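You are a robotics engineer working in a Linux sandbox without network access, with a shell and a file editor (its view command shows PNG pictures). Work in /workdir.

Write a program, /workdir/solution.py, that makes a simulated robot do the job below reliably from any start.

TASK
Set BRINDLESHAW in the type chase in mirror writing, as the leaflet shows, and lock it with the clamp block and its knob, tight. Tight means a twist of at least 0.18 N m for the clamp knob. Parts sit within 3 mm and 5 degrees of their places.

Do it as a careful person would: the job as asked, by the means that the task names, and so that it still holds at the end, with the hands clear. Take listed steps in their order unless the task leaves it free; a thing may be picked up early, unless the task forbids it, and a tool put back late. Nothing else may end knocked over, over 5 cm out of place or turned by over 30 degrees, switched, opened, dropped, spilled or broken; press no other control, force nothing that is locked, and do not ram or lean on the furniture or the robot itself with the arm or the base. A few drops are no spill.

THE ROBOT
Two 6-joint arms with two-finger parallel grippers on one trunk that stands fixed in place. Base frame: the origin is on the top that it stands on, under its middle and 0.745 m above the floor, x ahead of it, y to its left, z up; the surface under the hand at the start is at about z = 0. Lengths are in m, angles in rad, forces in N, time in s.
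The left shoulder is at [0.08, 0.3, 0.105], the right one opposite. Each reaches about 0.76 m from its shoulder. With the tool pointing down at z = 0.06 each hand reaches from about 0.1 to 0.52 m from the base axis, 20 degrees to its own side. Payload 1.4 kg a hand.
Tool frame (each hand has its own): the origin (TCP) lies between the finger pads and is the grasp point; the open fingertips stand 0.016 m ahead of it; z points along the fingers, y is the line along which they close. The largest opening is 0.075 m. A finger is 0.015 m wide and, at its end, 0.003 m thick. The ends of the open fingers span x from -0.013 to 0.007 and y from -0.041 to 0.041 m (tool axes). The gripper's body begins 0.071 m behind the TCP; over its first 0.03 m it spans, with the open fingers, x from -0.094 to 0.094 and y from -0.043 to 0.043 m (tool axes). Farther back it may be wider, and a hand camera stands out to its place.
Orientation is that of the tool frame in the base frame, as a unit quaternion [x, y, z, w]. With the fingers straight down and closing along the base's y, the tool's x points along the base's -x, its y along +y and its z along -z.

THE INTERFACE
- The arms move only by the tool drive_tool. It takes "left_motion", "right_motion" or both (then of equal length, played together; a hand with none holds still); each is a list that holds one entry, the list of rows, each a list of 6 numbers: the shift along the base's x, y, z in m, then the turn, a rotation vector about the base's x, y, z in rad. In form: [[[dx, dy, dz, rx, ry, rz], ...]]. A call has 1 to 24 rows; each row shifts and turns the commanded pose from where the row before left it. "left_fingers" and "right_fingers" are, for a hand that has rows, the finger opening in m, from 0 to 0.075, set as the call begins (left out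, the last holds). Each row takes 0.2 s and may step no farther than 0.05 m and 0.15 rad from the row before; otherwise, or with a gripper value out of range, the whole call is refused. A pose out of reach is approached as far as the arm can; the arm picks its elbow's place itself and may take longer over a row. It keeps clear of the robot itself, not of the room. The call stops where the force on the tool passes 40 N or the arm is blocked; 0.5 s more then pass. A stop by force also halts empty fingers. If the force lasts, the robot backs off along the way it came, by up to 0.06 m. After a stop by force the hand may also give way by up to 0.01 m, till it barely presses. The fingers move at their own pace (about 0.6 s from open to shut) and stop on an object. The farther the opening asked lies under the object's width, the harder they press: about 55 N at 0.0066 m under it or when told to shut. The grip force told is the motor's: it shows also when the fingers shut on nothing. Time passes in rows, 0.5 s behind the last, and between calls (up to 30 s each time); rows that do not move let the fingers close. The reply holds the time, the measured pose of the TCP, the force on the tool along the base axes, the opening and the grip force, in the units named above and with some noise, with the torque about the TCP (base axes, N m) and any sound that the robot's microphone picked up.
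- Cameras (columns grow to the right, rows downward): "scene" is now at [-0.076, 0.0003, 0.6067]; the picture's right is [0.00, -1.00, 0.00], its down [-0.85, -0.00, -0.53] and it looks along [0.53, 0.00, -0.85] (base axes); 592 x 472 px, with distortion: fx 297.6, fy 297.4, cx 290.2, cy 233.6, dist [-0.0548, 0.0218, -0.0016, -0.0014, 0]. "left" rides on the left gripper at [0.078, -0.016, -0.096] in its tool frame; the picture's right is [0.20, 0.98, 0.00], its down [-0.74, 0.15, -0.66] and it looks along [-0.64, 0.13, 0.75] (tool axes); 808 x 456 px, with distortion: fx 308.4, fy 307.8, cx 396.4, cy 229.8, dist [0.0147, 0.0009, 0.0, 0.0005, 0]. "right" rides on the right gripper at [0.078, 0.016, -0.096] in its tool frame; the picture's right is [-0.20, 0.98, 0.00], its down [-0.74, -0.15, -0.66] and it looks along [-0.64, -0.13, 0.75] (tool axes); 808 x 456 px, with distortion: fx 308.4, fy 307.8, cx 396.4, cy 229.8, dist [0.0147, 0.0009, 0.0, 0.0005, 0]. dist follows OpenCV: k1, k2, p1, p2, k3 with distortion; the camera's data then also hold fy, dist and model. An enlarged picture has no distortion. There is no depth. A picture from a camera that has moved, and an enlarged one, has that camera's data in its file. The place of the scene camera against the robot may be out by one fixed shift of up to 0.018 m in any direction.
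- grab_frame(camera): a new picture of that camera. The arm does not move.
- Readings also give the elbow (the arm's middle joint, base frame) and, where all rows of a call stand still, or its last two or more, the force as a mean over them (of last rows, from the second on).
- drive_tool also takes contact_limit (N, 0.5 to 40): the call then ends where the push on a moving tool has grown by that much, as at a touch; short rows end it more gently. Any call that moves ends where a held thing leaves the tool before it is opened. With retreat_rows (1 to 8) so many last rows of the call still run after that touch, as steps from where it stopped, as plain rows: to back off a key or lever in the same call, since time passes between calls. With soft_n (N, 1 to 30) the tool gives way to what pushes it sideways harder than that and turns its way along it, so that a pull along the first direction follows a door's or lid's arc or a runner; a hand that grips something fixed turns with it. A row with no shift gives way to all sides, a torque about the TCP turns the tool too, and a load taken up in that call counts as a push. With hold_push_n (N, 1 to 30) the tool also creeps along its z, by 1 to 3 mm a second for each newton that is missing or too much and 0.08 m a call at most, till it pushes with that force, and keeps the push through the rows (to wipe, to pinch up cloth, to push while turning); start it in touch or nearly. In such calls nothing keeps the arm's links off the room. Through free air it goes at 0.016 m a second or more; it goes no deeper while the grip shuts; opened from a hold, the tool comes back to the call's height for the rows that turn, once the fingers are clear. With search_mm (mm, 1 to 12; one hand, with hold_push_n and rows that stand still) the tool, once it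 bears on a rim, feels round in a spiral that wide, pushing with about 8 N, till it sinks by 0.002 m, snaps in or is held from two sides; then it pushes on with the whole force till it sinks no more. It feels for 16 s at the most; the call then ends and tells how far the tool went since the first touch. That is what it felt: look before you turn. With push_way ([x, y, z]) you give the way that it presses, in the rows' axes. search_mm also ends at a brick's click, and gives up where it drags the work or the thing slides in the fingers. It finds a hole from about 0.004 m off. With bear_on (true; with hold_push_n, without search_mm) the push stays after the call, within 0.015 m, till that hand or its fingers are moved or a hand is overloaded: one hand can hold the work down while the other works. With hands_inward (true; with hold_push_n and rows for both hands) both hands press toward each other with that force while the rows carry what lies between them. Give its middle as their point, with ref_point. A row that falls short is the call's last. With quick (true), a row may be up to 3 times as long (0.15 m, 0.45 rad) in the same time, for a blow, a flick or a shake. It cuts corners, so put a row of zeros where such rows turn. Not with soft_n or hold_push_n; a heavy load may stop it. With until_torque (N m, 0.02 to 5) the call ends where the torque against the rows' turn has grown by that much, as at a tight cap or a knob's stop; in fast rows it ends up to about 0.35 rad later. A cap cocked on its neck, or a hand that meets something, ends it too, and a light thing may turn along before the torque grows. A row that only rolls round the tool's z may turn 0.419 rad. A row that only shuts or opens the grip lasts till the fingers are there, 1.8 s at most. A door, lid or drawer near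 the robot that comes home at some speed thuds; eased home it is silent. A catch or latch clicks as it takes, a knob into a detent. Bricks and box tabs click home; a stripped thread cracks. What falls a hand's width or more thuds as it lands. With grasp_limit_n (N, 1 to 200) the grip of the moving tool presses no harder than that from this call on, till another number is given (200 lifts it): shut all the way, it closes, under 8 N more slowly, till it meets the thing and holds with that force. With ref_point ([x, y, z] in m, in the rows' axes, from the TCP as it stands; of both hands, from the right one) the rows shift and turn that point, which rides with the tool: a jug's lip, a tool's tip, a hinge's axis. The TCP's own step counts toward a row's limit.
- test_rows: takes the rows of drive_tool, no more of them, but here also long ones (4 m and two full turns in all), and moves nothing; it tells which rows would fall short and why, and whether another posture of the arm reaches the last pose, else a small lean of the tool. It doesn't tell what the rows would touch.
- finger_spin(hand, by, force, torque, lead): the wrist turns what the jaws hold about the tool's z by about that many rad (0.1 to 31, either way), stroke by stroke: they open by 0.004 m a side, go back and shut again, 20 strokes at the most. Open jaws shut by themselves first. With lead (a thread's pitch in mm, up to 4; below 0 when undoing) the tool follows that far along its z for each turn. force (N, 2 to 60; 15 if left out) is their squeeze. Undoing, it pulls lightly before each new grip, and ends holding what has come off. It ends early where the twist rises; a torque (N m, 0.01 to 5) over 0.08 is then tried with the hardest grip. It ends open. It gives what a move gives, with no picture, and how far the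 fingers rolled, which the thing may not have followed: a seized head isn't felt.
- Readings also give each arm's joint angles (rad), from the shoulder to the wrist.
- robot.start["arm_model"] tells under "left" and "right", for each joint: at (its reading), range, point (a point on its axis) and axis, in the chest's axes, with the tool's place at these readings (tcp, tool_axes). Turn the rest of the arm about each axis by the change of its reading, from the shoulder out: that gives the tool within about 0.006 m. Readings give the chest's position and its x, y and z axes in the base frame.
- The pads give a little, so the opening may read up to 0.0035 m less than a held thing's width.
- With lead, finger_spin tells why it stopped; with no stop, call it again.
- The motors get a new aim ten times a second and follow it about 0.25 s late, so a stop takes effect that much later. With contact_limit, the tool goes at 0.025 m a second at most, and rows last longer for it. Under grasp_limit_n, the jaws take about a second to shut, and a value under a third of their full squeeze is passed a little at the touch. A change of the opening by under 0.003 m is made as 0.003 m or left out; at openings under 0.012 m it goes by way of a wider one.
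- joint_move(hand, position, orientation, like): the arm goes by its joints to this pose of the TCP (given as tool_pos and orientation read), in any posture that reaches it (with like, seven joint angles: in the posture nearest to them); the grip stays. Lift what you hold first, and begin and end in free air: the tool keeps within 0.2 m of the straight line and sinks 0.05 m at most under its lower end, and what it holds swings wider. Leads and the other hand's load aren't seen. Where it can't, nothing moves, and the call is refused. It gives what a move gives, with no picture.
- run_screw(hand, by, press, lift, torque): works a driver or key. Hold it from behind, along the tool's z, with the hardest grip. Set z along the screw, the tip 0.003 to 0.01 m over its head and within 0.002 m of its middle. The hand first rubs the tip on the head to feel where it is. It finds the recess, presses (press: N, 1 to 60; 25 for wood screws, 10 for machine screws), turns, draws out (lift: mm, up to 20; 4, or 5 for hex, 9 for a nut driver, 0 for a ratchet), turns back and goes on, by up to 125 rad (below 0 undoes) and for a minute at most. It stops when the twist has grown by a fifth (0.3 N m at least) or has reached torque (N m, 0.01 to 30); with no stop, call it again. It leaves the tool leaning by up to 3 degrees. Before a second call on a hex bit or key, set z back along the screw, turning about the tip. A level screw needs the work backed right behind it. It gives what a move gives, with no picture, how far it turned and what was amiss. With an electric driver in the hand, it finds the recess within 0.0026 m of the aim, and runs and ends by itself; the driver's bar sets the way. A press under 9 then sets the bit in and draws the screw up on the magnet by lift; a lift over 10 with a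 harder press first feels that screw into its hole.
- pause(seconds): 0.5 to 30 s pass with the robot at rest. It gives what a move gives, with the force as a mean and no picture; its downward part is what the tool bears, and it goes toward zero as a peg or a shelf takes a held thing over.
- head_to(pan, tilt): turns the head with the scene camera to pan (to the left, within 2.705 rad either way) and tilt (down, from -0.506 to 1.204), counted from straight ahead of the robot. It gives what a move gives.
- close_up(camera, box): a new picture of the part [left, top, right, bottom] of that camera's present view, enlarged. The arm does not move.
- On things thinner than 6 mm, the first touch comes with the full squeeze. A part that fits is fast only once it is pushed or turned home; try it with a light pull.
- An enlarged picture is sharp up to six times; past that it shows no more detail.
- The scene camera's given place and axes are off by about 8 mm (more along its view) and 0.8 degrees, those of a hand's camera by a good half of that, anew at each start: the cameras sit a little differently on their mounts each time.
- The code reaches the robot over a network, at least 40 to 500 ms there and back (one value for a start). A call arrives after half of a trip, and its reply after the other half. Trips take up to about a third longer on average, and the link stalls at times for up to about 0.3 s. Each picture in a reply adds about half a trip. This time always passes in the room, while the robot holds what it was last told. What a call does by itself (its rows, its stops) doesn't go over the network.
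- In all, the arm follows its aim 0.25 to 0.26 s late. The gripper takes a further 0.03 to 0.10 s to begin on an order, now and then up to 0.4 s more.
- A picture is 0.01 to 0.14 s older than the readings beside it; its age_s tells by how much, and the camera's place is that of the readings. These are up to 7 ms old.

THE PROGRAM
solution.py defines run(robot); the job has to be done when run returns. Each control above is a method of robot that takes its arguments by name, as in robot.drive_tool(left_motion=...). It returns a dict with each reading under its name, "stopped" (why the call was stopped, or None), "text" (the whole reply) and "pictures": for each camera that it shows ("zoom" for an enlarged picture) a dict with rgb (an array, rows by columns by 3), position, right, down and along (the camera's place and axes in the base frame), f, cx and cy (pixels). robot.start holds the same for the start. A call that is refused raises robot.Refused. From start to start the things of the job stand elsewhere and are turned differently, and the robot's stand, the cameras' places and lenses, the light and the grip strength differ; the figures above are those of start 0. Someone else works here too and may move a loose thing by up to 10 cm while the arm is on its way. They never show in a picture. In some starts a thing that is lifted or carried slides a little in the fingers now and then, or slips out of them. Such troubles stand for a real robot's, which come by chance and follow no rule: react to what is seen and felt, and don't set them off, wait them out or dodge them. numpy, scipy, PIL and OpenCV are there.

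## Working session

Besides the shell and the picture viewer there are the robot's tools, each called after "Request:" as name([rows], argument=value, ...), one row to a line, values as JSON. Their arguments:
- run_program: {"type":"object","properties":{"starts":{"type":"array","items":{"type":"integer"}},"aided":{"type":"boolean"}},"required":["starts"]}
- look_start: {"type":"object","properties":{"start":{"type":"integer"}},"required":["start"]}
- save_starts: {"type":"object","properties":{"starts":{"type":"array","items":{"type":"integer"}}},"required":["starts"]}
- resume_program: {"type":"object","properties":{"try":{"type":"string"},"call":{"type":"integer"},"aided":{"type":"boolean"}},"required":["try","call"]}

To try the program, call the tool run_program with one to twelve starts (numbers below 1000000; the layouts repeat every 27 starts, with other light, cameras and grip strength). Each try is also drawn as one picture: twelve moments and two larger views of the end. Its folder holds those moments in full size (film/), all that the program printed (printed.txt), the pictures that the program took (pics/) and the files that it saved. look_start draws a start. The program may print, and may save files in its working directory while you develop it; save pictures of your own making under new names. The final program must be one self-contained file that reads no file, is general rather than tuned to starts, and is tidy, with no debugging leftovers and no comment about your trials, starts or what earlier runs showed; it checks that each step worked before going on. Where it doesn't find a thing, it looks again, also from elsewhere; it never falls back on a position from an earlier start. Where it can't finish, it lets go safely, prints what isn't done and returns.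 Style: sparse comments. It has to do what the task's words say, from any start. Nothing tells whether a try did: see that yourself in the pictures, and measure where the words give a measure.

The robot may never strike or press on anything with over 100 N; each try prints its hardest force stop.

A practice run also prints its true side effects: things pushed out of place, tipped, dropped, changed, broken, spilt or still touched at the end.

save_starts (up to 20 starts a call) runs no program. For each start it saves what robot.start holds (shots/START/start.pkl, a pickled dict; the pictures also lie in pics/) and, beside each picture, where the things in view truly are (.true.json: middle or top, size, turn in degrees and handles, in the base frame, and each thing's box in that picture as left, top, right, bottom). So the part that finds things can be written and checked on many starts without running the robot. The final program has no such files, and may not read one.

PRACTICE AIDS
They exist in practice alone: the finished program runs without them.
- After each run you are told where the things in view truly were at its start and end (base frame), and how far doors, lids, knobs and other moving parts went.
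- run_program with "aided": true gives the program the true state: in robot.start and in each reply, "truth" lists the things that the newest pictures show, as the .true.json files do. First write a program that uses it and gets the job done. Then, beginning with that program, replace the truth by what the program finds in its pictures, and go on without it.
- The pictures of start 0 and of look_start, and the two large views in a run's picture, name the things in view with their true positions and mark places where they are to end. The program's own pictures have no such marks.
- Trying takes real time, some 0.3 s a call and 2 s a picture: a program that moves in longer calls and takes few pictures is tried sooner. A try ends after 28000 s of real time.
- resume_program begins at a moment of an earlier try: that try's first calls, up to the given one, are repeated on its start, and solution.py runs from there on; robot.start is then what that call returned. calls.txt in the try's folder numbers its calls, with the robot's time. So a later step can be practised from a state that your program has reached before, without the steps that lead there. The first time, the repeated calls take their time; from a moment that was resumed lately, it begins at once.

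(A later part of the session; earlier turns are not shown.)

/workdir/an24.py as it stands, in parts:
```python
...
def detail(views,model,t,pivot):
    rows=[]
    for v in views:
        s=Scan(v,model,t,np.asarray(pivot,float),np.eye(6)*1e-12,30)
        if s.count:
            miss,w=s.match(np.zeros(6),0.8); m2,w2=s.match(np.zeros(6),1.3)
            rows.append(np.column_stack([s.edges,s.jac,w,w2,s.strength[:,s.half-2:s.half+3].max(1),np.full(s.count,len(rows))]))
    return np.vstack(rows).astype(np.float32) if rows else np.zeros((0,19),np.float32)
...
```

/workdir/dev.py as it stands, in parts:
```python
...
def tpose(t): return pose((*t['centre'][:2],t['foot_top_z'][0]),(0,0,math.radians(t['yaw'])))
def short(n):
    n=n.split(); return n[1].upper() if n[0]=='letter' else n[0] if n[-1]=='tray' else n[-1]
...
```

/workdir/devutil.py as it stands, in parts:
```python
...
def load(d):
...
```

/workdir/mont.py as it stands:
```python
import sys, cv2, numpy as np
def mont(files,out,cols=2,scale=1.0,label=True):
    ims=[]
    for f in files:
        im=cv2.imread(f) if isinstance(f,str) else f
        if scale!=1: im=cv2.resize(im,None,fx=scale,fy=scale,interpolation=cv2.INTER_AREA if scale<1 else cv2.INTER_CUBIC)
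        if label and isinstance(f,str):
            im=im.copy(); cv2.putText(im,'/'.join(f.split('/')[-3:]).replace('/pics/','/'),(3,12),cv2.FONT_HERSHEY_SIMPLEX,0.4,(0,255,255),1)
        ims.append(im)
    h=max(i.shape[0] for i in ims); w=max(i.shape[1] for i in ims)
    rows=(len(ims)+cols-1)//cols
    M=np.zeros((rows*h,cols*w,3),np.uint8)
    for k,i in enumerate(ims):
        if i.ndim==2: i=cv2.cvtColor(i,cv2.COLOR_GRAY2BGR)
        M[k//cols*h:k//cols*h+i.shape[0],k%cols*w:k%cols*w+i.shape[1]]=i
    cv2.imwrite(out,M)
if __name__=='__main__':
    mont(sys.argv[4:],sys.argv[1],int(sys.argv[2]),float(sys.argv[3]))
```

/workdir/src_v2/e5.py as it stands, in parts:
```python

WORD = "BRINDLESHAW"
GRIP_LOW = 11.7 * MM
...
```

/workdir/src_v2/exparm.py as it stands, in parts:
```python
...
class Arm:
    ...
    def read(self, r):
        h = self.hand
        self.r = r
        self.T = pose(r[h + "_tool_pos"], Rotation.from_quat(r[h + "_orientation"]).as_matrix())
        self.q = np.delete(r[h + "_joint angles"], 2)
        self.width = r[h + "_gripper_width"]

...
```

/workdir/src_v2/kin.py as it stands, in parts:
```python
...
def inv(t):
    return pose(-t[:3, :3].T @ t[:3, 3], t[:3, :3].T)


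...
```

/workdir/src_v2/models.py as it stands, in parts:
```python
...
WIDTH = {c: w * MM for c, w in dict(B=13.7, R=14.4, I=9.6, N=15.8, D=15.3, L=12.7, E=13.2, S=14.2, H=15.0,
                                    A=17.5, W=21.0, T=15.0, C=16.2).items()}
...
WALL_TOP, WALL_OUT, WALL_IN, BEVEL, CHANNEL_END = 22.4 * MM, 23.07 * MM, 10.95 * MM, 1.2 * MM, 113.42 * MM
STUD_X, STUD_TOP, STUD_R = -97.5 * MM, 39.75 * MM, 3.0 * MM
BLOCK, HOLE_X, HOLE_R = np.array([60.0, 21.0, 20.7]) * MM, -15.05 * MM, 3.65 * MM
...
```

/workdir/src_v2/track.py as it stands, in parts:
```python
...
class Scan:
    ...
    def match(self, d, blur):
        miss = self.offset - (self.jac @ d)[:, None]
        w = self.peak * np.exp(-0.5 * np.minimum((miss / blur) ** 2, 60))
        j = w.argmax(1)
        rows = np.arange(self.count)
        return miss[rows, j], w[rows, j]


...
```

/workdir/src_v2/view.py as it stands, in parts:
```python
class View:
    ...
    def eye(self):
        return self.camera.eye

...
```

```bash
cd /workdir; cat > an25.py <<'E'
import pickle,glob,numpy as np
from scipy.linalg import eigh
np.set_printoptions(precision=2,suppress=True,linewidth=170)
F=[(f[6:-4],)+x for f in glob.glob('v/fits*.pkl') for x in pickle.load(open(f,'rb'))]
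def weakest(D,w,cols=(0,1,5)):
    J=D[:,9:15][:,cols].astype(float); A=(J.T*w)@J; B=J.T@J
    B=B+1e-3*np.diag(np.diag(B))+1e-9*np.eye(len(cols))
    return eigh(A,B,eigvals_only=True)[0]
def metrics(name,D):
    if len(D)<8: return dict(mean=0,weak=0,w2=0,x=0,rim=0,n=len(D))
    w=D[:,15]; w2=D[:,16]
    rim=(np.abs(D[:,6:9]-(-0.33,-0.34,-0.33)).max(1)<0.01)
    jx=D[:,9]**2/(D[:,9]**2+D[:,10]**2+1e-9)
    return dict(mean=w.mean(),w2=w2.mean(),weak=weakest(D,w),x=(w*jx).sum()/jx.sum(),rim=w[rim].mean() if rim.sum()>10 else w.mean(),n=len(D))
G={}
for s,n,who,name,kind,sup,D in F:
    k=(who,name if len(name)>1 else 'let',kind.split()[0]+(kind.split()[1] if kind.startswith('shift') else ''))
    G.setdefault(k,[]).append((s,n,name,kind,metrics(name,D)))
for k in sorted(G):
    q=(0,3,10,50) if k[2]=='right' else (50,90,97,100)
    print(k,len(G[k]),*[f"{m} {np.percentile([x[4][m] for x in G[k]],q)}" for m in('mean','weak','x','rim')])
E
python3 an25.py
```

```text
('follow', 'block', 'right') 23 mean [0.6  0.61 0.66 0.85] weak [0.3  0.34 0.5  0.74] x [0.41 0.44 0.69 0.88] rim [0.6  0.61 0.66 0.85]
('follow', 'block', 'shift0') 8 mean [0.52 0.71 0.77 0.8 ] weak [0.13 0.29 0.33 0.35] x [0.21 0.79 0.89 0.94] rim [0.52 0.71 0.77 0.8 ]
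('follow', 'block', 'shift1') 3 mean [0.26 0.27 0.27 0.27] weak [0.15 0.19 0.19 0.2 ] x [0.17 0.18 0.18 0.18] rim [0.26 0.27 0.27 0.27]
('follow', 'chase', 'right') 492 mean [0.57 0.65 0.7  0.79] weak [0.   0.3  0.54 0.7 ] x [0.28 0.53 0.59 0.77] rim [0.   0.4  0.49 0.71]
('follow', 'chase', 'shift0') 176 mean [0.66 0.79 0.85 0.87] weak [0.15 0.35 0.57 0.8 ] x [0.17 0.38 0.78 0.85] rim [0.57 0.88 0.95 0.97]
('follow', 'chase', 'shift1') 63 mean [0.25 0.33 0.37 0.42] weak [0.16 0.26 0.32 0.33] x [0.36 0.66 0.93 0.97] rim [0.16 0.37 0.6  0.64]
('follow', 'knob', 'right') 85 mean [0.56 0.81 0.85 0.92] weak [0.37 0.69 0.77 0.85] x [0.57 0.84 0.85 0.91] rim [0.56 0.81 0.85 0.92]
('follow', 'knob', 'shift0') 31 mean [0.13 0.17 0.2  0.21] weak [0.07 0.1  0.11 0.13] x [0.12 0.18 0.2  0.21] rim [0.13 0.17 0.2  0.21]
('follow', 'knob', 'shift1') 7 mean [0.17 0.21 0.22 0.22] weak [0.05 0.11 0.14 0.15] x [0.13 0.19 0.2  0.21] rim [0.17 0.21 0.22 0.22]
('follow', 'let', 'as') 52 mean [0.57 0.63 0.71 0.74] weak [0.49 0.58 0.61 0.64] x [0.5  0.58 0.65 0.71] rim [0.23 0.45 0.5  0.51]
('follow', 'let', 'right') 199 mean [0.52 0.61 0.64 0.72] weak [0.36 0.52 0.59 0.67] x [0.56 0.57 0.6  0.69] rim [0.41 0.45 0.47 0.54]
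('follow', 'let', 'shift0') 39 mean [0.16 0.22 0.27 0.47] weak [0.05 0.12 0.2  0.39] x [0.19 0.28 0.37 0.42] rim [0.13 0.29 0.39 0.53]
('follow', 'let', 'shift1') 14 mean [0.1  0.18 0.22 0.24] weak [0.03 0.06 0.07 0.08] x [0.07 0.28 0.35 0.4 ] rim [0.12 0.24 0.25 0.26]
('leave_in_chase', 'block', 'right') 6 mean [0.65 0.68 0.76 0.89] weak [0.55 0.56 0.6  0.79] x [0.7  0.72 0.77 0.93] rim [0.65 0.68 0.76 0.89]
('leave_in_chase', 'block', 'shift0') 1 mean [0.42 0.42 0.42 0.42] weak [0.17 0.17 0.17 0.17] x [0.14 0.14 0.14 0.14] rim [0.42 0.42 0.42 0.42]
('leave_in_chase', 'block', 'shift1') 1 mean [0.13 0.13 0.13 0.13] weak [0.09 0.09 0.09 0.09] x [0.23 0.23 0.23 0.23] rim [0.13 0.13 0.13 0.13]
('leave_in_chase', 'let', 'as') 21 mean [0.4  0.45 0.45 0.46] weak [0.3  0.38 0.39 0.39] x [0.38 0.46 0.53 0.55] rim [0.36 0.65 0.66 0.66]
('leave_in_chase', 'let', 'right') 80 mean [0.3  0.43 0.48 0.6 ] weak [0.13 0.24 0.32 0.48] x [0.2  0.4  0.44 0.62] rim [0.31 0.53 0.61 0.73]
('leave_in_chase', 'let', 'shift0') 16 mean [0.29 0.37 0.39 0.4 ] weak [0.12 0.25 0.29 0.32] x [0.14 0.36 0.47 0.53] rim [0.16 0.3  0.36 0.4 ]
('leave_in_chase', 'let', 'shift1') 9 mean [0.11 0.2  0.21 0.21] weak [0.04 0.12 0.14 0.14] x [0.08 0.17 0.19 0.19] rim [0.12 0.24 0.3  0.33]
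('sight_held', 'block', 'right') 33 mean [0.69 0.69 0.7  0.73] weak [0.48 0.5  0.52 0.62] x [0.64 0.66 0.68 0.71] rim [0.69 0.69 0.7  0.73]
('sight_held', 'block', 'shift0') 18 mean [0.33 0.46 0.5  0.53] weak [0.19 0.31 0.33 0.34] x [0.29 0.38 0.47 0.53] rim [0.33 0.46 0.5  0.53]
('sight_held', 'knob', 'right') 24 mean [0.66 0.69 0.74 0.79] weak [0.4  0.49 0.58 0.64] x [0.67 0.7  0.72 0.78] rim [0.66 0.69 0.74 0.79]
('sight_held', 'knob', 'shift0') 13 mean [0.13 0.16 0.17 0.17] weak [0.07 0.12 0.13 0.13] x [0.13 0.15 0.18 0.2 ] rim [0.13 0.16 0.17 0.17]
('sight_held', 'let', 'as') 138 mean [0.53 0.63 0.67 0.7 ] weak [0.41 0.55 0.62 0.64] x [0.52 0.63 0.69 0.75] rim [0.28 0.49 0.64 0.84]
('sight_held', 'let', 'right') 518 mean [0.46 0.54 0.6  0.71] weak [0.15 0.37 0.45 0.63] x [0.37 0.46 0.55 0.67] rim [0.21 0.3  0.37 0.59]
('sight_held', 'let', 'shift0') 140 mean [0.19 0.36 0.49 0.63] weak [0.08 0.25 0.3  0.36] x [0.2  0.39 0.62 0.75] rim [0.2  0.4  0.51 0.7 ]
('verify', 'block', 'right') 45 mean [0.18 0.37 0.51 0.68] weak [0.07 0.16 0.34 0.54] x [0.17 0.28 0.39 0.55] rim [0.18 0.37 0.51 0.68]
('verify', 'chase', 'right') 84 mean [0.31 0.56 0.71 0.78] weak [0.12 0.25 0.51 0.7 ] x [0.17 0.41 0.61 0.74] rim [0.13 0.4  0.46 0.67]
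('verify', 'knob', 'right') 133 mean [0.1  0.14 0.23 0.41] weak [0.02 0.04 0.05 0.14] x [0.08 0.14 0.25 0.36] rim [0.1  0.14 0.23 0.41]
('verify', 'let', 'as') 75 mean [0.56 0.68 0.72 0.78] weak [0.49 0.58 0.67 0.75] x [0.5  0.63 0.71 0.78] rim [0.33 0.52 0.59 0.75]
('verify', 'let', 'right') 476 mean [0.13 0.23 0.64 0.81] weak [0.05 0.12 0.51 0.74] x [0.16 0.28 0.65 0.81] rim [0.35 0.53 0.58 0.74]
('verify', 'let', 'shift0') 42 mean [0.13 0.22 0.23 0.26] weak [0.04 0.11 0.15 0.19] x [0.16 0.24 0.29 0.35] rim [0.18 0.27 0.37 0.39]
('verify', 'let', 'shift1') 21 mean [0.14 0.21 0.26 0.31] weak [0.05 0.12 0.16 0.19] x [0.06 0.28 0.31 0.33] rim [0.1  0.58 0.64 0.66]
```

```bash
cd /workdir; cat >> an25.py <<'E'
print()
for k,cond in ((('follow','chase','right'),lambda m:m['x']<0.5 or m['weak']<0.3),(('follow','chase','shift0'),lambda m:m['x']>0.4),(('follow','block','shift0'),lambda m:m['x']>0.4),(('follow','block','right'),lambda m:m['x']<0.6),(('sight_held','let','shift0'),lambda m:m['mean']>0.4),(('leave_in_chase','let','right'),lambda m:m['mean']<0.48)):
    print(k)
    for x in G[k]:
        if cond(x[4]): print('  ',x[:4],{a:round(float(b),2) for a,b in x[4].items()})
E
python3 an25.py | tail -n +32
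```

```text
('verify', 'let', 'right') 476 mean [0.13 0.23 0.64 0.81] weak [0.05 0.12 0.51 0.74] x [0.16 0.28 0.65 0.81] rim [0.35 0.53 0.58 0.74]
('verify', 'let', 'shift0') 42 mean [0.13 0.22 0.23 0.26] weak [0.04 0.11 0.15 0.19] x [0.16 0.24 0.29 0.35] rim [0.18 0.27 0.37 0.39]
('verify', 'let', 'shift1') 21 mean [0.14 0.21 0.26 0.31] weak [0.05 0.12 0.16 0.19] x [0.06 0.28 0.31 0.33] rim [0.1  0.58 0.64 0.66]

('follow', 'chase', 'right')
   ('11', 369, 'chase', 'right') {'mean': 0.85, 'w2': 0.9, 'weak': 0.0, 'x': 0.83, 'rim': 0.83, 'n': 233.0}
   ('11', 374, 'chase', 'right') {'mean': 0.86, 'w2': 0.89, 'weak': 0.0, 'x': 0.87, 'rim': 0.83, 'n': 212.0}
   ('11', 379, 'chase', 'right') {'mean': 0.87, 'w2': 0.9, 'weak': 0.0, 'x': 0.9, 'rim': 0.88, 'n': 203.0}
   ('11', 383, 'chase', 'right') {'mean': 0.84, 'w2': 0.88, 'weak': 0.0, 'x': 0.88, 'rim': 0.7, 'n': 201.0}
   ('11', 387, 'chase', 'right') {'mean': 0.84, 'w2': 0.87, 'weak': 0.0, 'x': 0.76, 'rim': 0.77, 'n': 207.0}
   ('6', 260, 'chase', 'right') {'mean': 0.73, 'w2': 0.8, 'weak': 0.0, 'x': 0.74, 'rim': 0.48, 'n': 254.0}
   ('6', 295, 'chase', 'right') {'mean': 0.77, 'w2': 0.84, 'weak': 0.0, 'x': 0.7, 'rim': 0.66, 'n': 219.0}
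   ('6', 300, 'chase', 'right') {'mean': 0.75, 'w2': 0.82, 'weak': 0.0, 'x': 0.63, 'rim': 0.76, 'n': 179.0}
   ('6', 330, 'chase', 'right') {'mean': 0.71, 'w2': 0.79, 'weak': 0.0, 'x': 0.67, 'rim': 0.95, 'n': 207.0}
   ('6', 407, 'chase', 'right') {'mean': 0.73, 'w2': 0.8, 'weak': 0.47, 'x': 0.47, 'rim': 0.82, 'n': 235.0}
   ('1', 474, 'chase', 'right') {'mean': 0.69, 'w2': 0.79, 'weak': 0.46, 'x': 0.46, 'rim': 0.62, 'n': 273.0}
   ('1', 479, 'chase', 'right') {'mean': 0.68, 'w2': 0.76, 'weak': 0.0, 'x': 0.51, 'rim': 0.59, 'n': 209.0}
   ('1', 594, 'chase', 'right') {'mean': 0.67, 'w2': 0.77, 'weak': 0.28, 'x': 0.28, 'rim': 0.49, 'n': 222.0}
   ('1', 620, 'chase', 'right') {'mean': 0.67, 'w2': 0.78, 'weak': 0.52, 'x': 0.49, 'rim': 0.59, 'n': 245.0}
   ('5', 180, 'chase', 'right') {'mean': 0.58, 'w2': 0.65, 'weak': 0.43, 'x': 0.45, 'rim': 0.49, 'n': 289.0}
   ('5', 195, 'chase', 'right') {'mean': 0.57, 'w2': 0.65, 'weak': 0.35, 'x': 0.42, 'rim': 0.53, 'n': 300.0}
   ('5', 212, 'chase', 'right') {'mean': 0.59, 'w2': 0.66, 'weak': 0.36, 'x': 0.43, 'rim': 0.51, 'n': 284.0}
   ('5', 225, 'chase', 'right') {'mean': 0.59, 'w2': 0.66, 'weak': 0.38, 'x': 0.43, 'rim': 0.51, 'n': 286.0}
   ('5', 252, 'chase', 'right') {'mean': 0.58, 'w2': 0.66, 'weak': 0.37, 'x': 0.43, 'rim': 0.54, 'n': 299.0}
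   ('3', 260, 'chase', 'right') {'mean': 0.84, 'w2': 0.9, 'weak': 0.0, 'x': 0.82, 'rim': 0.81, 'n': 221.0}
   ('3', 264, 'chase', 'right') {'mean': 0.85, 'w2': 0.9, 'weak': 0.45, 'x': 0.45, 'rim': 0.78, 'n': 236.0}
   ('3', 320, 'chase', 'right') {'mean': 0.88, 'w2': 0.92, 'weak': 0.0, 'x': 0.83, 'rim': 0.95, 'n': 198.0}
   ('12', 239, 'chase', 'right') {'mean': 0.71, 'w2': 0.8, 'weak': 0.3, 'x': 0.48, 'rim': 0.55, 'n': 328.0}
   ('12', 369, 'chase', 'right') {'mean': 0.77, 'w2': 0.85, 'weak': 0.0, 'x': 0.84, 'rim': 0.75, 'n': 205.0}
   ('12', 374, 'chase', 'right') {'mean': 0.79, 'w2': 0.86, 'weak': 0.0, 'x': 0.76, 'rim': 0.77, 'n': 173.0}
('follow', 'chase', 'shift0')
   ('11', 369, 'chase', 'shift 0 10') {'mean': 0.83, 'w2': 0.87, 'weak': 0.0, 'x': 0.8, 'rim': 0.7, 'n': 249.0}
   ('11', 379, 'chase', 'shift 0 28') {'mean': 0.8, 'w2': 0.85, 'weak': 0.0, 'x': 0.78, 'rim': 0.58, 'n': 215.0}
   ('11', 387, 'chase', 'shift 0 15') {'mean': 0.85, 'w2': 0.88, 'weak': 0.0, 'x': 0.85, 'rim': 0.83, 'n': 202.0}
   ('6', 364, 'chase', 'shift 0 -32') {'mean': 0.72, 'w2': 0.79, 'weak': 0.0, 'x': 0.53, 'rim': 0.56, 'n': 185.0}
   ('1', 474, 'chase', 'shift 0 -21') {'mean': 0.74, 'w2': 0.82, 'weak': 0.0, 'x': 0.78, 'rim': 0.66, 'n': 220.0}
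   ('5', 172, 'chase', 'shift 0 9') {'mean': 0.68, 'w2': 0.76, 'weak': 0.65, 'x': 0.78, 'rim': 0.71, 'n': 311.0}
   ('3', 260, 'chase', 'shift 0 -15') {'mean': 0.77, 'w2': 0.83, 'weak': 0.47, 'x': 0.49, 'rim': 0.68, 'n': 252.0}
   ('3', 350, 'chase', 'shift 0 -32') {'mean': 0.79, 'w2': 0.86, 'weak': 0.44, 'x': 0.44, 'rim': 0.61, 'n': 220.0}
   ('3', 429, 'chase', 'shift 0 -8') {'mean': 0.7, 'w2': 0.76, 'weak': 0.45, 'x': 0.44, 'rim': 0.55, 'n': 274.0}
   ('3', 448, 'chase', 'shift 0 -26') {'mean': 0.84, 'w2': 0.89, 'weak': 0.0, 'x': 0.8, 'rim': 0.9, 'n': 178.0}
   ('12', 180, 'chase', 'shift 0 -16') {'mean': 0.61, 'w2': 0.69, 'weak': 0.34, 'x': 0.4, 'rim': 0.78, 'n': 312.0}
   ('12', 341, 'chase', 'shift 0 -16') {'mean': 0.78, 'w2': 0.83, 'weak': 0.75, 'x': 0.76, 'rim': 0.63, 'n': 279.0}
   ('12', 374, 'chase', 'shift 0 -34') {'mean': 0.71, 'w2': 0.77, 'weak': 0.41, 'x': 0.45, 'rim': 0.83, 'n': 197.0}
   ('12', 546, 'chase', 'shift 0 -27') {'mean': 0.66, 'w2': 0.72, 'weak': 0.0, 'x': 0.65, 'rim': 0.66, 'n': 171.0}
   ('2', 161, 'chase', 'shift 0 33') {'mean': 0.68, 'w2': 0.72, 'weak': 0.41, 'x': 0.44, 'rim': 0.72, 'n': 291.0}
   ('9', 173, 'chase', 'shift 0 15') {'mean': 0.73, 'w2': 0.79, 'weak': 0.8, 'x': 0.45, 'rim': 0.63, 'n': 446.0}
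('follow', 'block', 'shift0')
   ('11', 603, 'block', 'shift 0 -35') {'mean': 0.55, 'w2': 0.59, 'weak': 0.26, 'x': 0.5, 'rim': 0.55, 'n': 87.0}
   ('0', 811, 'block', 'shift 0 -24') {'mean': 0.66, 'w2': 0.7, 'weak': 0.25, 'x': 0.72, 'rim': 0.66, 'n': 73.0}
   ('0', 816, 'block', 'shift 0 -25') {'mean': 0.8, 'w2': 0.82, 'weak': 0.35, 'x': 0.94, 'rim': 0.8, 'n': 40.0}
('follow', 'block', 'right')
   ('1', 706, 'block', 'right') {'mean': 0.62, 'w2': 0.68, 'weak': 0.36, 'x': 0.46, 'rim': 0.62, 'n': 108.0}
   ('12', 513, 'block', 'right') {'mean': 0.6, 'w2': 0.67, 'weak': 0.3, 'x': 0.41, 'rim': 0.6, 'n': 108.0}
('sight_held', 'let', 'shift0')
   ('5', 251, 'I', 'shift 0 9') {'mean': 0.5, 'w2': 0.55, 'weak': 0.19, 'x': 0.57, 'rim': 0.29, 'n': 35.0}
   ('12', 242, 'I', 'shift 0 39') {'mean': 0.47, 'w2': 0.48, 'weak': 0.26, 'x': 0.63, 'rim': 0.31, 'n': 47.0}
   ('12', 340, 'L', 'shift 0 24') {'mean': 0.5, 'w2': 0.52, 'weak': 0.3, 'x': 0.63, 'rim': 0.31, 'n': 41.0}
   ('12', 437, 'H', 'shift 0 -11') {'mean': 0.41, 'w2': 0.45, 'weak': 0.3, 'x': 0.43, 'rim': 0.49, 'n': 75.0}
   ('0', 230, 'N', 'shift 0 16') {'mean': 0.47, 'w2': 0.54, 'weak': 0.31, 'x': 0.54, 'rim': 0.43, 'n': 67.0}
   ('0', 419, 'H', 'shift 0 15') {'mean': 0.63, 'w2': 0.7, 'weak': 0.15, 'x': 0.75, 'rim': 0.62, 'n': 34.0}
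   ('0', 457, 'A', 'shift 0 35') {'mean': 0.44, 'w2': 0.51, 'weak': 0.27, 'x': 0.54, 'rim': 0.45, 'n': 46.0}
   ('9', 156, 'I', 'shift 0 22') {'mean': 0.49, 'w2': 0.55, 'weak': 0.22, 'x': 0.69, 'rim': 0.33, 'n': 29.0}
   ('9', 185, 'I', 'shift 0 31') {'mean': 0.4, 'w2': 0.48, 'weak': 0.25, 'x': 0.39, 'rim': 0.7, 'n': 41.0}
   ('9', 210, 'I', 'shift 0 21') {'mean': 0.57, 'w2': 0.63, 'weak': 0.26, 'x': 0.75, 'rim': 0.51, 'n': 25.0}
   ('9', 222, 'I', 'shift 0 11') {'mean': 0.48, 'w2': 0.55, 'weak': 0.36, 'x': 0.46, 'rim': 0.48, 'n': 20.0}
('leave_in_chase', 'let', 'right')
   ('11', 216, 'I', 'right') {'mean': 0.44, 'w2': 0.52, 'weak': 0.34, 'x': 0.44, 'rim': 0.76, 'n': 47.0}
   ('11', 392, 'E', 'right') {'mean': 0.35, 'w2': 0.4, 'weak': 0.13, 'x': 0.2, 'rim': 0.52, 'n': 60.0}
   ('3', 181, 'I', 'right') {'mean': 0.45, 'w2': 0.51, 'weak': 0.35, 'x': 0.46, 'rim': 0.81, 'n': 47.0}
   ('3', 325, 'L', 'right') {'mean': 0.44, 'w2': 0.49, 'weak': 0.34, 'x': 0.51, 'rim': 0.82, 'n': 53.0}
   ('3', 454, 'H', 'right') {'mean': 0.3, 'w2': 0.36, 'weak': 0.27, 'x': 0.27, 'rim': 0.31, 'n': 71.0}
   ('12', 248, 'I', 'right') {'mean': 0.43, 'w2': 0.52, 'weak': 0.31, 'x': 0.4, 'rim': 0.74, 'n': 47.0}
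   ('12', 280, 'N', 'right') {'mean': 0.48, 'w2': 0.57, 'weak': 0.23, 'x': 0.59, 'rim': 0.76, 'n': 71.0}
   ('12', 317, 'D', 'right') {'mean': 0.48, 'w2': 0.53, 'weak': 0.18, 'x': 0.48, 'rim': 0.82, 'n': 57.0}
   ('0', 809, 'W', 'right') {'mean': 0.47, 'w2': 0.57, 'weak': 0.4, 'x': 0.45, 'rim': 0.6, 'n': 65.0}
```

```bash
cd /workdir; cat > an26.py <<'E'
# true places of the parts in the chase at the end of runs
import sys
exec(open('dev.py').read())
WORD="BRINDLESHAW"
def design(name):
    if name=='block': return STUD_X-HOLE_X
    if name=='knob': return STUD_X
    k=WORD.index(name); return CHANNEL_END-0.0003*(k+1)-sum(WIDTH[c] for c in WORD[:k])-WIDTH[name]/2
for d in sorted(glob.glob(sys.argv[1]+'*'),key=lambda s:int(s.split('start')[1])):
    T={}; Z={}
    for n,name,args,r in load(d):
        tr={short(t['name']):t for t in r.get('truth') or []}
        if 'chase' in tr: C=tpose(tr['chase'])
        for k,t in tr.items(): T[k]=tpose(t)
    C=T['chase']; s=''
    for p in [*WORD,'block','knob']:
        if p in T:
            t=inv(C)@T[p]; e=(t[0,3]-design(p))*1e3
            s+=f" {p[0]}{e:+.1f}" if abs(e)<9 and abs(t[1,3])<0.01 else f" {p[0]} -- "
            if abs(e)<9 and p!='knob' and abs(math.atan2(t[1,0],t[0,0]))>0.05: s+='(%.0f)'%math.degrees(math.atan2(t[1,0],t[0,0]))
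    print(d[-7:],s,'knob z %.0f'%(T['knob'][2,3]*1e3) if 'knob' in T else '')
E
python3 an26.py runs/016_; for s in 0 3 11 12; do grep " SET " runs/016_start$s/notes.txt | awk '{printf "%s %s %s | ",$3,$4,$6$7}'; echo; done
```

```text
_start0  B-0.5 R+0.3 I+0.2 N+0.8 D+0.9 L+0.9 E+0.8 S+1.2 H+0.6 A+1.6 W+1.5 b+0.7 k+0.2 knob z 33
_start1  B-2.2 R-1.9 I-1.6 N-1.6 D-0.8 L-0.5 E-0.2 S-0.2 H-0.3 A+0.2 W+0.8 b+0.4 k+0.5 knob z 34
_start2  B-1.6 R-1.5 I-0.8 N-0.4 D-0.2 L+0.2 E-0.4 S+0.2 H+0.3 A+0.8 W --  b --  k --  knob z 0
_start3  B-1.2 R-0.4 I+0.3 N+0.2 D+0.3 L+1.0 E+1.2 S+0.8 H+1.2 A+2.0 W+2.1 b+0.9 k+0.7 knob z 33
_start4  B-0.9 R+0.1 I+0.2 N-0.1 D+0.4 L+0.4 E+1.3 S+1.0 H+0.6 A+0.9 W+0.0 b-0.3 k+0.4 knob z 33
_start5  B-0.9 R-0.7 I --  N --  D --  L --  E --  S --  H --  A --  W --  b --  k --  knob z 0
_start6  B-0.3 R-0.3 I-0.2 N+0.6 D+1.4 L+0.7 E+1.2 S+1.4 H+2.1 A+2.0 W+1.8 b+0.8 k --  knob z 0
_start7  B-0.2 R+0.0 I+0.3 N-0.0 D+0.7 L+1.0 E+1.0 S+0.8 H+1.7 A+2.0 W+1.5 b+0.6 k+1.5 knob z 33
_start8  B-1.1 R-1.0 I-0.8 N+0.1 D+0.7 L+0.7 E+0.9 S+1.0 H+1.2 A+0.3 W+0.2 b+0.1 k+0.3 knob z 33
_start9  B-1.3 R-0.9 I --  N --  D --  L --  E --  S --  H --  A --  W --  b --  k --  knob z 0
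start11  B+0.2 R+0.5 I+0.8 N+0.6 D+1.5 L+1.6 E+1.9 S+1.8 H+2.7 A+2.1 W+2.6 b+1.1 k+1.0 knob z 33
start12  B-0.7 R-0.5 I+0.6 N+0.5 D+1.0 L+1.2 E+1.1 S+1.0 H+1.7 A+2.0 W+2.2 b+1.2 k+1.2 knob z 33
B 0.62 [-0.20.3 | R 0.66 [-1.4-0.1 | I 0.53 [0.3 | N 0.54 [0.6 | D 0.53 [-0.6-0.2 | L 0.6 [0.5 | E 0.67 [1.1 | S 0.57 [-0.50.0 | H 0.62 [0.6 | A 0.7 [0.1 | W 0.47 [-0.30.1 | block 0.91 [1.3 | 
B 0.7 [-1.70.2 | R 0.52 [1.2 | I 0.45 [1.2 | N 0.71 [-0.7-0.0 | D 0.55 [-0.1-0.3 | L 0.44 [-0.0-0.5 | E 0.59 [0.7 | S 0.6 [-1.10.3 | H 0.3 [-3.41.3 | A 0.54 [0.5 | W 0.6 [0.2 | block 0.87 [-0.40.1 | 
B 0.65 [-2.1-0.3 | R 0.53 [1.0 | I 0.44 [0.7 | N 0.59 [0.2 | D 0.66 [-2.50.4 | L 0.67 [-4.10.2 | E 0.35 [-1.1-0.2 | S 0.68 [-0.90.3 | H 0.62 [0.3 | A 0.64 [0.4 | W 0.58 [-0.3-0.1 | block 0.93 [0.5 | 
B 0.66 [-1.2-0.0 | R 0.54 [1.1 | I 0.43 [0.8 | N 0.48 [0.2 | D 0.48 [1.0 | L 0.48 [0.5 | E 0.63 [0.8 | S 0.5 [0.2 | H 0.54 [0.6 | A 0.65 [-0.50.4 | W 0.64 [0.2 | block 0.65 [1.0 | 
```

```bash
cd /workdir; cat > an27.py <<'E'
import sys,glob,re,numpy as np
for d in sorted(glob.glob(sys.argv[1]+'*'),key=lambda s:int(s.split('start')[1])):
    prev=[]
    for l in open(d+'/notes.txt'):
        p=l.split()
        if len(p)>4 and p[1]=='held':
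            v=np.array(l[l.index('[')+1:l.index(']')].split(),float)
            if abs(v[:3]).max()>2.2 or abs(v[3:5]).max()>4: print(d[-7:],l.strip(),'  <-',[x.split()[1] for x in prev[-3:]])
        prev.append(l)
E
python3 an27.py runs/016_; awk '$1>=176 && $1<=200' runs/016_start2/notes.txt | cut -c1-200
```

```text
_start0 154 held I 0.56 54 [-2.9 -0.9  3.7 -0.2 -4.3 -0.2]   <- ['at', 'gripped', 'held']
_start0 197 held I 0.61 30 [-0.0  0.1 -1.2 -0.0 14.9 -0.1]   <- ['slide', 'slide', 'held']
_start1 419 held L 0.71 57 [ 2.3 -0.7 -1.3 -0.3 -0.4  0.2]   <- ['truth', 'at', 'gripped']
_start2 221 held R 0.6 68 [-0.7 -0.2 -2.3 -0.3  3.3 -0.4]   <- ['route', 'follow', 'truth']
_start2 391 held L 0.73 57 [ 0.2  0.1  0.6  0.2 -4.1 -0.0]   <- ['settle', 'settle', 'settle']
_start5 238 held I 0.46 28 [ 2.0  0.1 -0.4  0.1 11.1  0.4]   <- ['slide', 'slide', 'held']
_start7 223 held I 0.61 25 [ 0.5  0.3 -3.3  0.0  4.6  0.1]   <- ['slide', 'slide', 'held']
_start7 366 held E 0.69 36 [ 1.1  0.1  2.3 -0.2 -0.2  0.4]   <- ['IN', 'slide', 'slide']
_start9 210 held I 0.74 18 [ 4.7  0.1 -2.2 -0.2 -3.4 -0.1]   <- ['slide', 'slide', 'held']
start11 288 held D 0.79 43 [ 1.9  0.4  0.4  0.3 -4.4 -0.3]   <- ['IN', 'slide', 'slide']
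start11 373 held E 0.72 35 [-1.5  0.1  0.8  0.5  4.2 -0.1]   <- ['IN', 'slide', 'slide']
176 settle [-0.1  0.9  1.5] [ 2.7  1.6  3.1 -6.7  1.7 -1.2]
177 settle [-0.6  0.9  1.4] [ 2.4  1.8  1.8 -5.9  5.5  6.6]
178 follow R 0.74 120 [ 1.6 -0.4  0.5  0.2 -0.1 -0.1]
178    truth R [-14.6   2.3  -0.1   2.2] 
179 settle [ 0.1 -0.2  1.3] [-0.6  0.7  4.3 -4.1 -1.8 -0.4]
180 follow R 0.74 119 [ 0.3 -0.3 -0.3  0.1 -0.0  0.1]
180    truth R [-14.7   2.2  -0.1   2.3] 
181 at grasp [-0.5 -0.0 -1.0  0.2 -0.2  0.1]
182 gripped 0.0137 39.0
184 held R 0.64 61 [-0.2  1.1 -0.9  0.2 -0.0 -0.4]
184 grip low, front 10.2 6.9
184 route left 0 39 0.025
186 STOPPED stopped in row 10 (left hand): the held thing left the tool; the commanded pose is now the measured one [  89.1  -30.5   37.2  -26.6   11.7 -408.3]
186 TROUBLE stopped in row 10 (left hand): the held thing left the tool; the commanded pose is now the measured one
200 reset aim [-1.7 -1.4  3.1 -1.7 -0.1  0.7]
200 route left 0 30 0.025
```

```bash
cd /workdir; R=runs/016_start; awk '$1==34' ${R}7/notes.txt; awk '$1==31' ${R}12/notes.txt; awk '$1==19' ${R}8/notes.txt; awk '$1==57 || $1==56' ${R}5/notes.txt; python3 mont.py v/a.png 2 1.0 ${R}7/fit_0034_L_0.jpg ${R}12/fit_0031_L_0.jpg ${R}8/fit_0019_L_0.jpg ${R}5/fit_0057_D_0.jpg
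```

```text
34 verify left W 0.78 135 [-0.9 -0.1 -0.7 -0.1 -0.1  1.4]
34 verify left R 0.86 120 [-0.8  0.7 -0.4  0.0 -0.0  1.8]
34 verify left L 0.65 94 [ 2.6 -0.1  0.3  0.2 -0.2  1.6]
34 verify left E 0.81 111 [-3.4  1.7 -2.7 -0.0  0.1  1.2]
34 verify left A 0.78 114 [-2.9  1.0 -2.6 -0.1  0.1  0.8]
34 verify left H 0.8 121 [-1.3  1.5 -0.9 -0.0  0.0  2.0]
34 verify left I 0.83 92 [-2.2  1.3 -2.4 -0.1  0.1  1.5]
34    truth W [-5.2 -1.3  0.1  0.8] 
34    truth R [-5.9  0.1  0.0  0.7] 
34 MOVED 98973 L
34    truth L [-599.8   86.6    0.1 -165.6] WRONG
34    truth E [-8.1 -1.8 -0.2  1.3] 
34    truth A [-6.3 -2.5 -0.3  0.7] 
34    truth H [-6.3  0.4  0.0  1.5] 
34    truth I [-5.6 -2.0 -0.2  1.6] 
34 route left 0 12 0.025
31 verify left L 0.71 93 [ 3.5  0.9 -1.0 -0.1 -0.2 -0.7]
31 verify left E 0.81 111 [-1.9 -1.1 -0.9 -0.1  0.1  0.9]
31 verify left H 0.76 113 [-1.8 -1.3 -1.3 -0.1  0.0 -0.5]
31 verify left R 0.82 89 [-0.4 -1.3 -0.7 -0.2 -0.2 -0.7]
31 MOVED 360994 L
31    truth L [-687.5   29.7   -0.1  149.2] WRONG
31    truth E [  2.0 -15.4  -0.2   0.5] 
31    truth H [  2.5 -13.5  -0.1   0.2] 
31    truth R [  2.8 -11.8   0.0   0.1] 
31 route left 0 12 0.025
19 verify scene L 0.68 81 [ 1.7  1.0  1.2  0.2 -0.2 -1.7]
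19 NEW L
19    truth L [-602.9 -257.8    0.0 -173.7] WRONG
56 verify right knob 0.65 164 [ 5.9  6.5 -0.5 -0.1  0.5 -5.1]
56 NEW knob
56    truth knob [14.2  1.2 -0.1 44.9] 
57 verify right D 0.8 109 [-0.6  6.3 -6.9  0.0  0.0  0.1]
57 verify right L 0.79 103 [ 1.2  5.5 -6.9  0.1  0.1  0.1]
57 verify right S 0.74 114 [-2.3  4.9 -5.7 -0.0  0.2  2.9]
57 verify right B 0.76 121 [ 1.1  4.9 -7.6 -0.0  0.3  0.5]
57 verify right N 0.85 116 [-0.4  3.7 -7.0 -0.0  0.0  0.1]
57 verify right C 0.83 119 [ 4.5  8.6 -9.6 -0.0  0.1 -0.4]
57 MOVED 103 D
57    truth D [ 3.6 16.7 -0.2 -0.1] 
57 MOVED 117 L
57    truth L [ 4.0 17.7 -0.1 -0.3] 
57 MOVED 88 S
57    truth S [ 5.0 17.1 -0.1  1.6] 
57 MOVED 123 B
57    truth B [ 5.5 19.1 -0.1  0.2] 
57 MOVED 114 N
57    truth N [ 5.4 18.0 -0.0  0.1] 
57 MOVED 117 C
57    truth C [ 4.8 18.6 -0.1 -0.5] 
```

View /workdir/v/a.png

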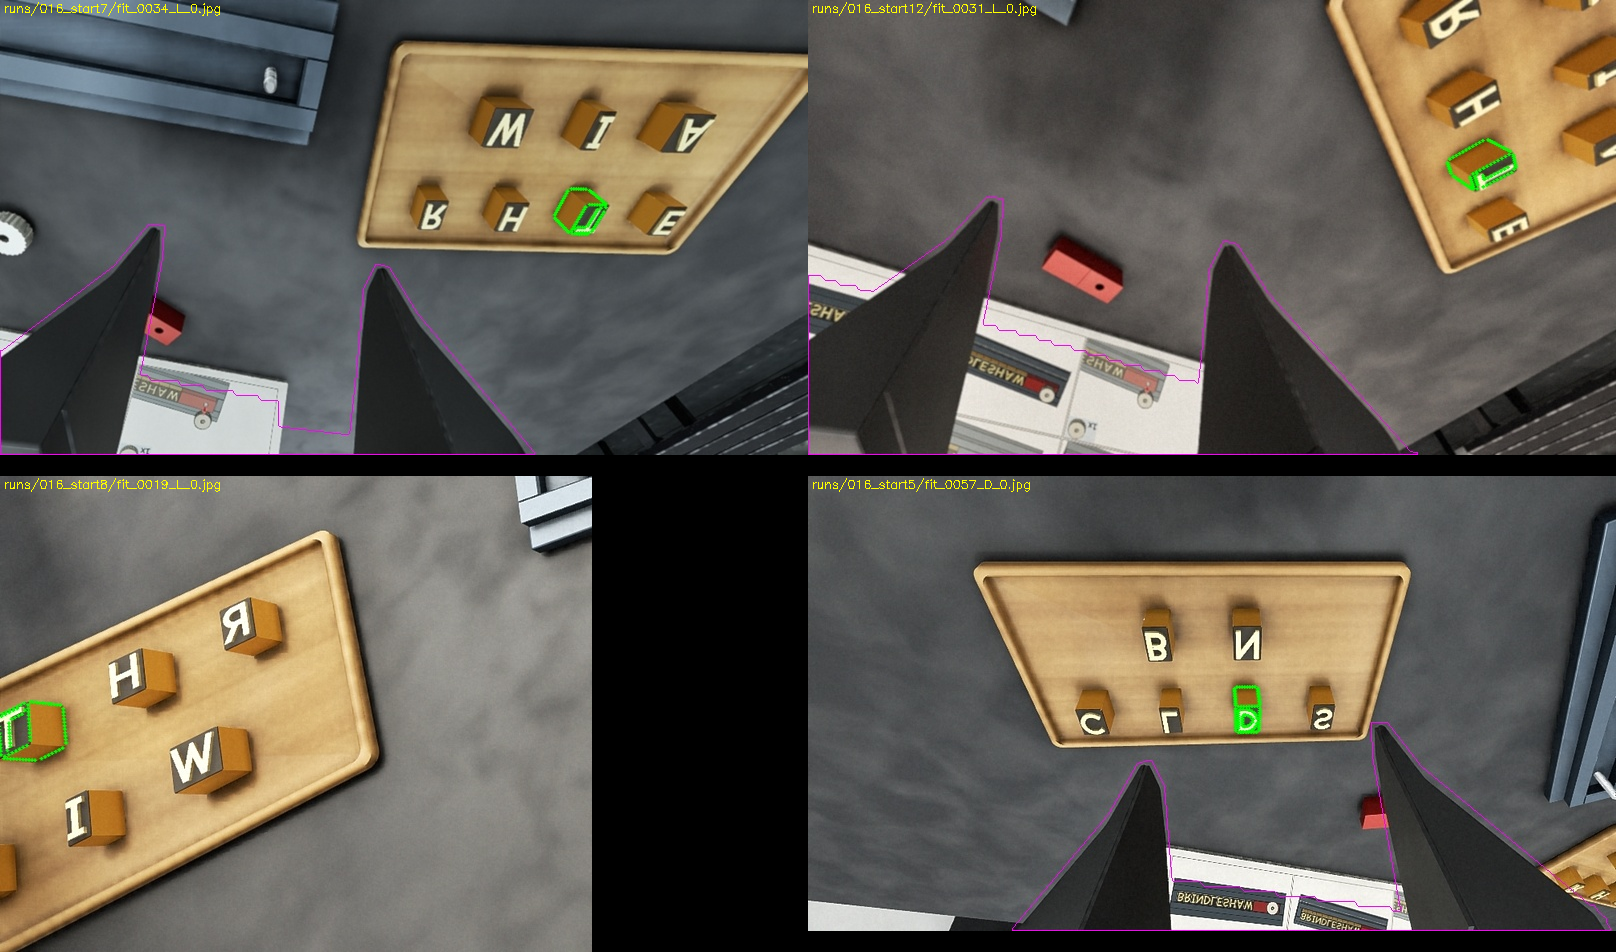

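```bash
cd /workdir; python3 - <<'E'
s=open('an24.py').read()
s=s.replace("m2,w2=s.match(np.zeros(6),1.3)","m2,w2=s.match(np.zeros(6),np.hypot(0.8,0.00015*np.median(np.linalg.norm(s.jac[:,:3],axis=1))))")
open('an24.py','w').write(s)
s=open('an25.py').read()
s=s.replace("w=D[:,15]; w2=D[:,16]","w=D[:,16]; w2=D[:,15]").split("print()")[0]
open('an25.py','w').write(s)
E
export OMP_NUM_THREADS=1; (timeout 560 python3 an24.py 0 2 5 9 12 > v/o1 2>&1 &) ; timeout 560 python3 an24.py 1 3 6 11 > v/o2 2>&1; sleep 15; python3 an25.py | sed 's/weak.*x \[/x [/'
```

```text
('follow', 'block', 'right') 23 mean [0.65 0.66 0.7  0.91] x [0.47 0.49 0.72 0.94] rim [0.65 0.66 0.7  0.91]
('follow', 'block', 'shift0') 8 mean [0.55 0.73 0.8  0.83] x [0.26 0.8  0.9  0.94] rim [0.55 0.73 0.8  0.83]
('follow', 'block', 'shift1') 3 mean [0.28 0.3  0.3  0.31] x [0.2  0.22 0.23 0.23] rim [0.28 0.3  0.3  0.31]
('follow', 'chase', 'right') 492 mean [0.61 0.68 0.72 0.81] x [0.33 0.56 0.6  0.78] rim [0.   0.44 0.52 0.73]
('follow', 'chase', 'shift0') 176 mean [0.68 0.8  0.86 0.88] x [0.19 0.4  0.79 0.87] rim [0.58 0.9  0.96 0.98]
('follow', 'chase', 'shift1') 63 mean [0.27 0.35 0.39 0.44] x [0.38 0.69 0.94 0.98] rim [0.18 0.39 0.64 0.68]
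('follow', 'knob', 'right') 85 mean [0.66 0.85 0.89 0.93] x [0.68 0.87 0.89 0.94] rim [0.66 0.85 0.89 0.93]
('follow', 'knob', 'shift0') 31 mean [0.17 0.24 0.27 0.28] x [0.17 0.25 0.26 0.29] rim [0.17 0.24 0.27 0.28]
('follow', 'knob', 'shift1') 7 mean [0.2  0.27 0.28 0.28] x [0.14 0.25 0.25 0.25] rim [0.2  0.27 0.28 0.28]
('follow', 'let', 'as') 52 mean [0.65 0.72 0.78 0.81] x [0.56 0.7  0.71 0.77] rim [0.33 0.53 0.6  0.69]
('follow', 'let', 'right') 199 mean [0.67 0.71 0.74 0.84] x [0.66 0.68 0.71 0.8 ] rim [0.57 0.61 0.64 0.72]
('follow', 'let', 'shift0') 39 mean [0.18 0.26 0.31 0.6 ] x [0.23 0.31 0.42 0.58] rim [0.19 0.36 0.43 0.69]
('follow', 'let', 'shift1') 14 mean [0.11 0.23 0.26 0.28] x [0.1  0.33 0.4  0.44] rim [0.18 0.31 0.32 0.32]
('leave_in_chase', 'block', 'right') 6 mean [0.67 0.71 0.79 0.93] x [0.77 0.79 0.84 0.95] rim [0.67 0.71 0.79 0.93]
('leave_in_chase', 'block', 'shift0') 1 mean [0.46 0.46 0.46 0.46] x [0.24 0.24 0.24 0.24] rim [0.46 0.46 0.46 0.46]
('leave_in_chase', 'block', 'shift1') 1 mean [0.15 0.15 0.15 0.15] x [0.29 0.29 0.29 0.29] rim [0.15 0.15 0.15 0.15]
('leave_in_chase', 'let', 'as') 21 mean [0.45 0.5  0.5  0.51] x [0.42 0.51 0.6  0.63] rim [0.41 0.68 0.69 0.71]
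('leave_in_chase', 'let', 'right') 80 mean [0.35 0.49 0.55 0.66] x [0.22 0.42 0.49 0.67] rim [0.36 0.67 0.74 0.85]
('leave_in_chase', 'let', 'shift0') 16 mean [0.33 0.41 0.43 0.44] x [0.19 0.4  0.51 0.56] rim [0.22 0.36 0.4  0.43]
('leave_in_chase', 'let', 'shift1') 9 mean [0.12 0.23 0.24 0.25] x [0.11 0.21 0.23 0.23] rim [0.14 0.3  0.34 0.36]
('sight_held', 'block', 'right') 33 mean [0.73 0.73 0.73 0.78] x [0.67 0.69 0.71 0.74] rim [0.73 0.73 0.73 0.78]
('sight_held', 'block', 'shift0') 18 mean [0.37 0.51 0.55 0.59] x [0.32 0.41 0.5  0.57] rim [0.37 0.51 0.55 0.59]
('sight_held', 'knob', 'right') 24 mean [0.69 0.72 0.76 0.82] x [0.7  0.72 0.74 0.81] rim [0.69 0.72 0.76 0.82]
('sight_held', 'knob', 'shift0') 13 mean [0.17 0.22 0.24 0.25] x [0.17 0.21 0.25 0.27] rim [0.17 0.22 0.24 0.25]
('sight_held', 'let', 'as') 138 mean [0.58 0.68 0.73 0.76] x [0.57 0.69 0.74 0.8 ] rim [0.37 0.56 0.66 0.89]
('sight_held', 'let', 'right') 518 mean [0.48 0.63 0.68 0.78] x [0.42 0.56 0.64 0.75] rim [0.36 0.45 0.52 0.72]
('sight_held', 'let', 'shift0') 140 mean [0.23 0.4  0.53 0.68] x [0.24 0.43 0.64 0.81] rim [0.26 0.45 0.56 0.83]
('verify', 'block', 'right') 45 mean [0.19 0.39 0.54 0.69] x [0.18 0.3  0.39 0.57] rim [0.19 0.39 0.54 0.69]
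('verify', 'chase', 'right') 84 mean [0.32 0.58 0.72 0.78] x [0.17 0.42 0.62 0.75] rim [0.14 0.41 0.47 0.68]
('verify', 'knob', 'right') 133 mean [0.11 0.16 0.24 0.42] x [0.1  0.16 0.25 0.37] rim [0.11 0.16 0.24 0.42]
('verify', 'let', 'as') 75 mean [0.59 0.7  0.74 0.79] x [0.52 0.67 0.73 0.79] rim [0.35 0.56 0.65 0.75]
('verify', 'let', 'right') 476 mean [0.14 0.24 0.69 0.83] x [0.18 0.28 0.7  0.84] rim [0.38 0.54 0.6  0.79]
('verify', 'let', 'shift0') 42 mean [0.14 0.23 0.25 0.27] x [0.16 0.25 0.31 0.38] rim [0.19 0.28 0.38 0.43]
('verify', 'let', 'shift1') 21 mean [0.14 0.22 0.27 0.31] x [0.06 0.29 0.32 0.36] rim [0.12 0.59 0.65 0.66]
```

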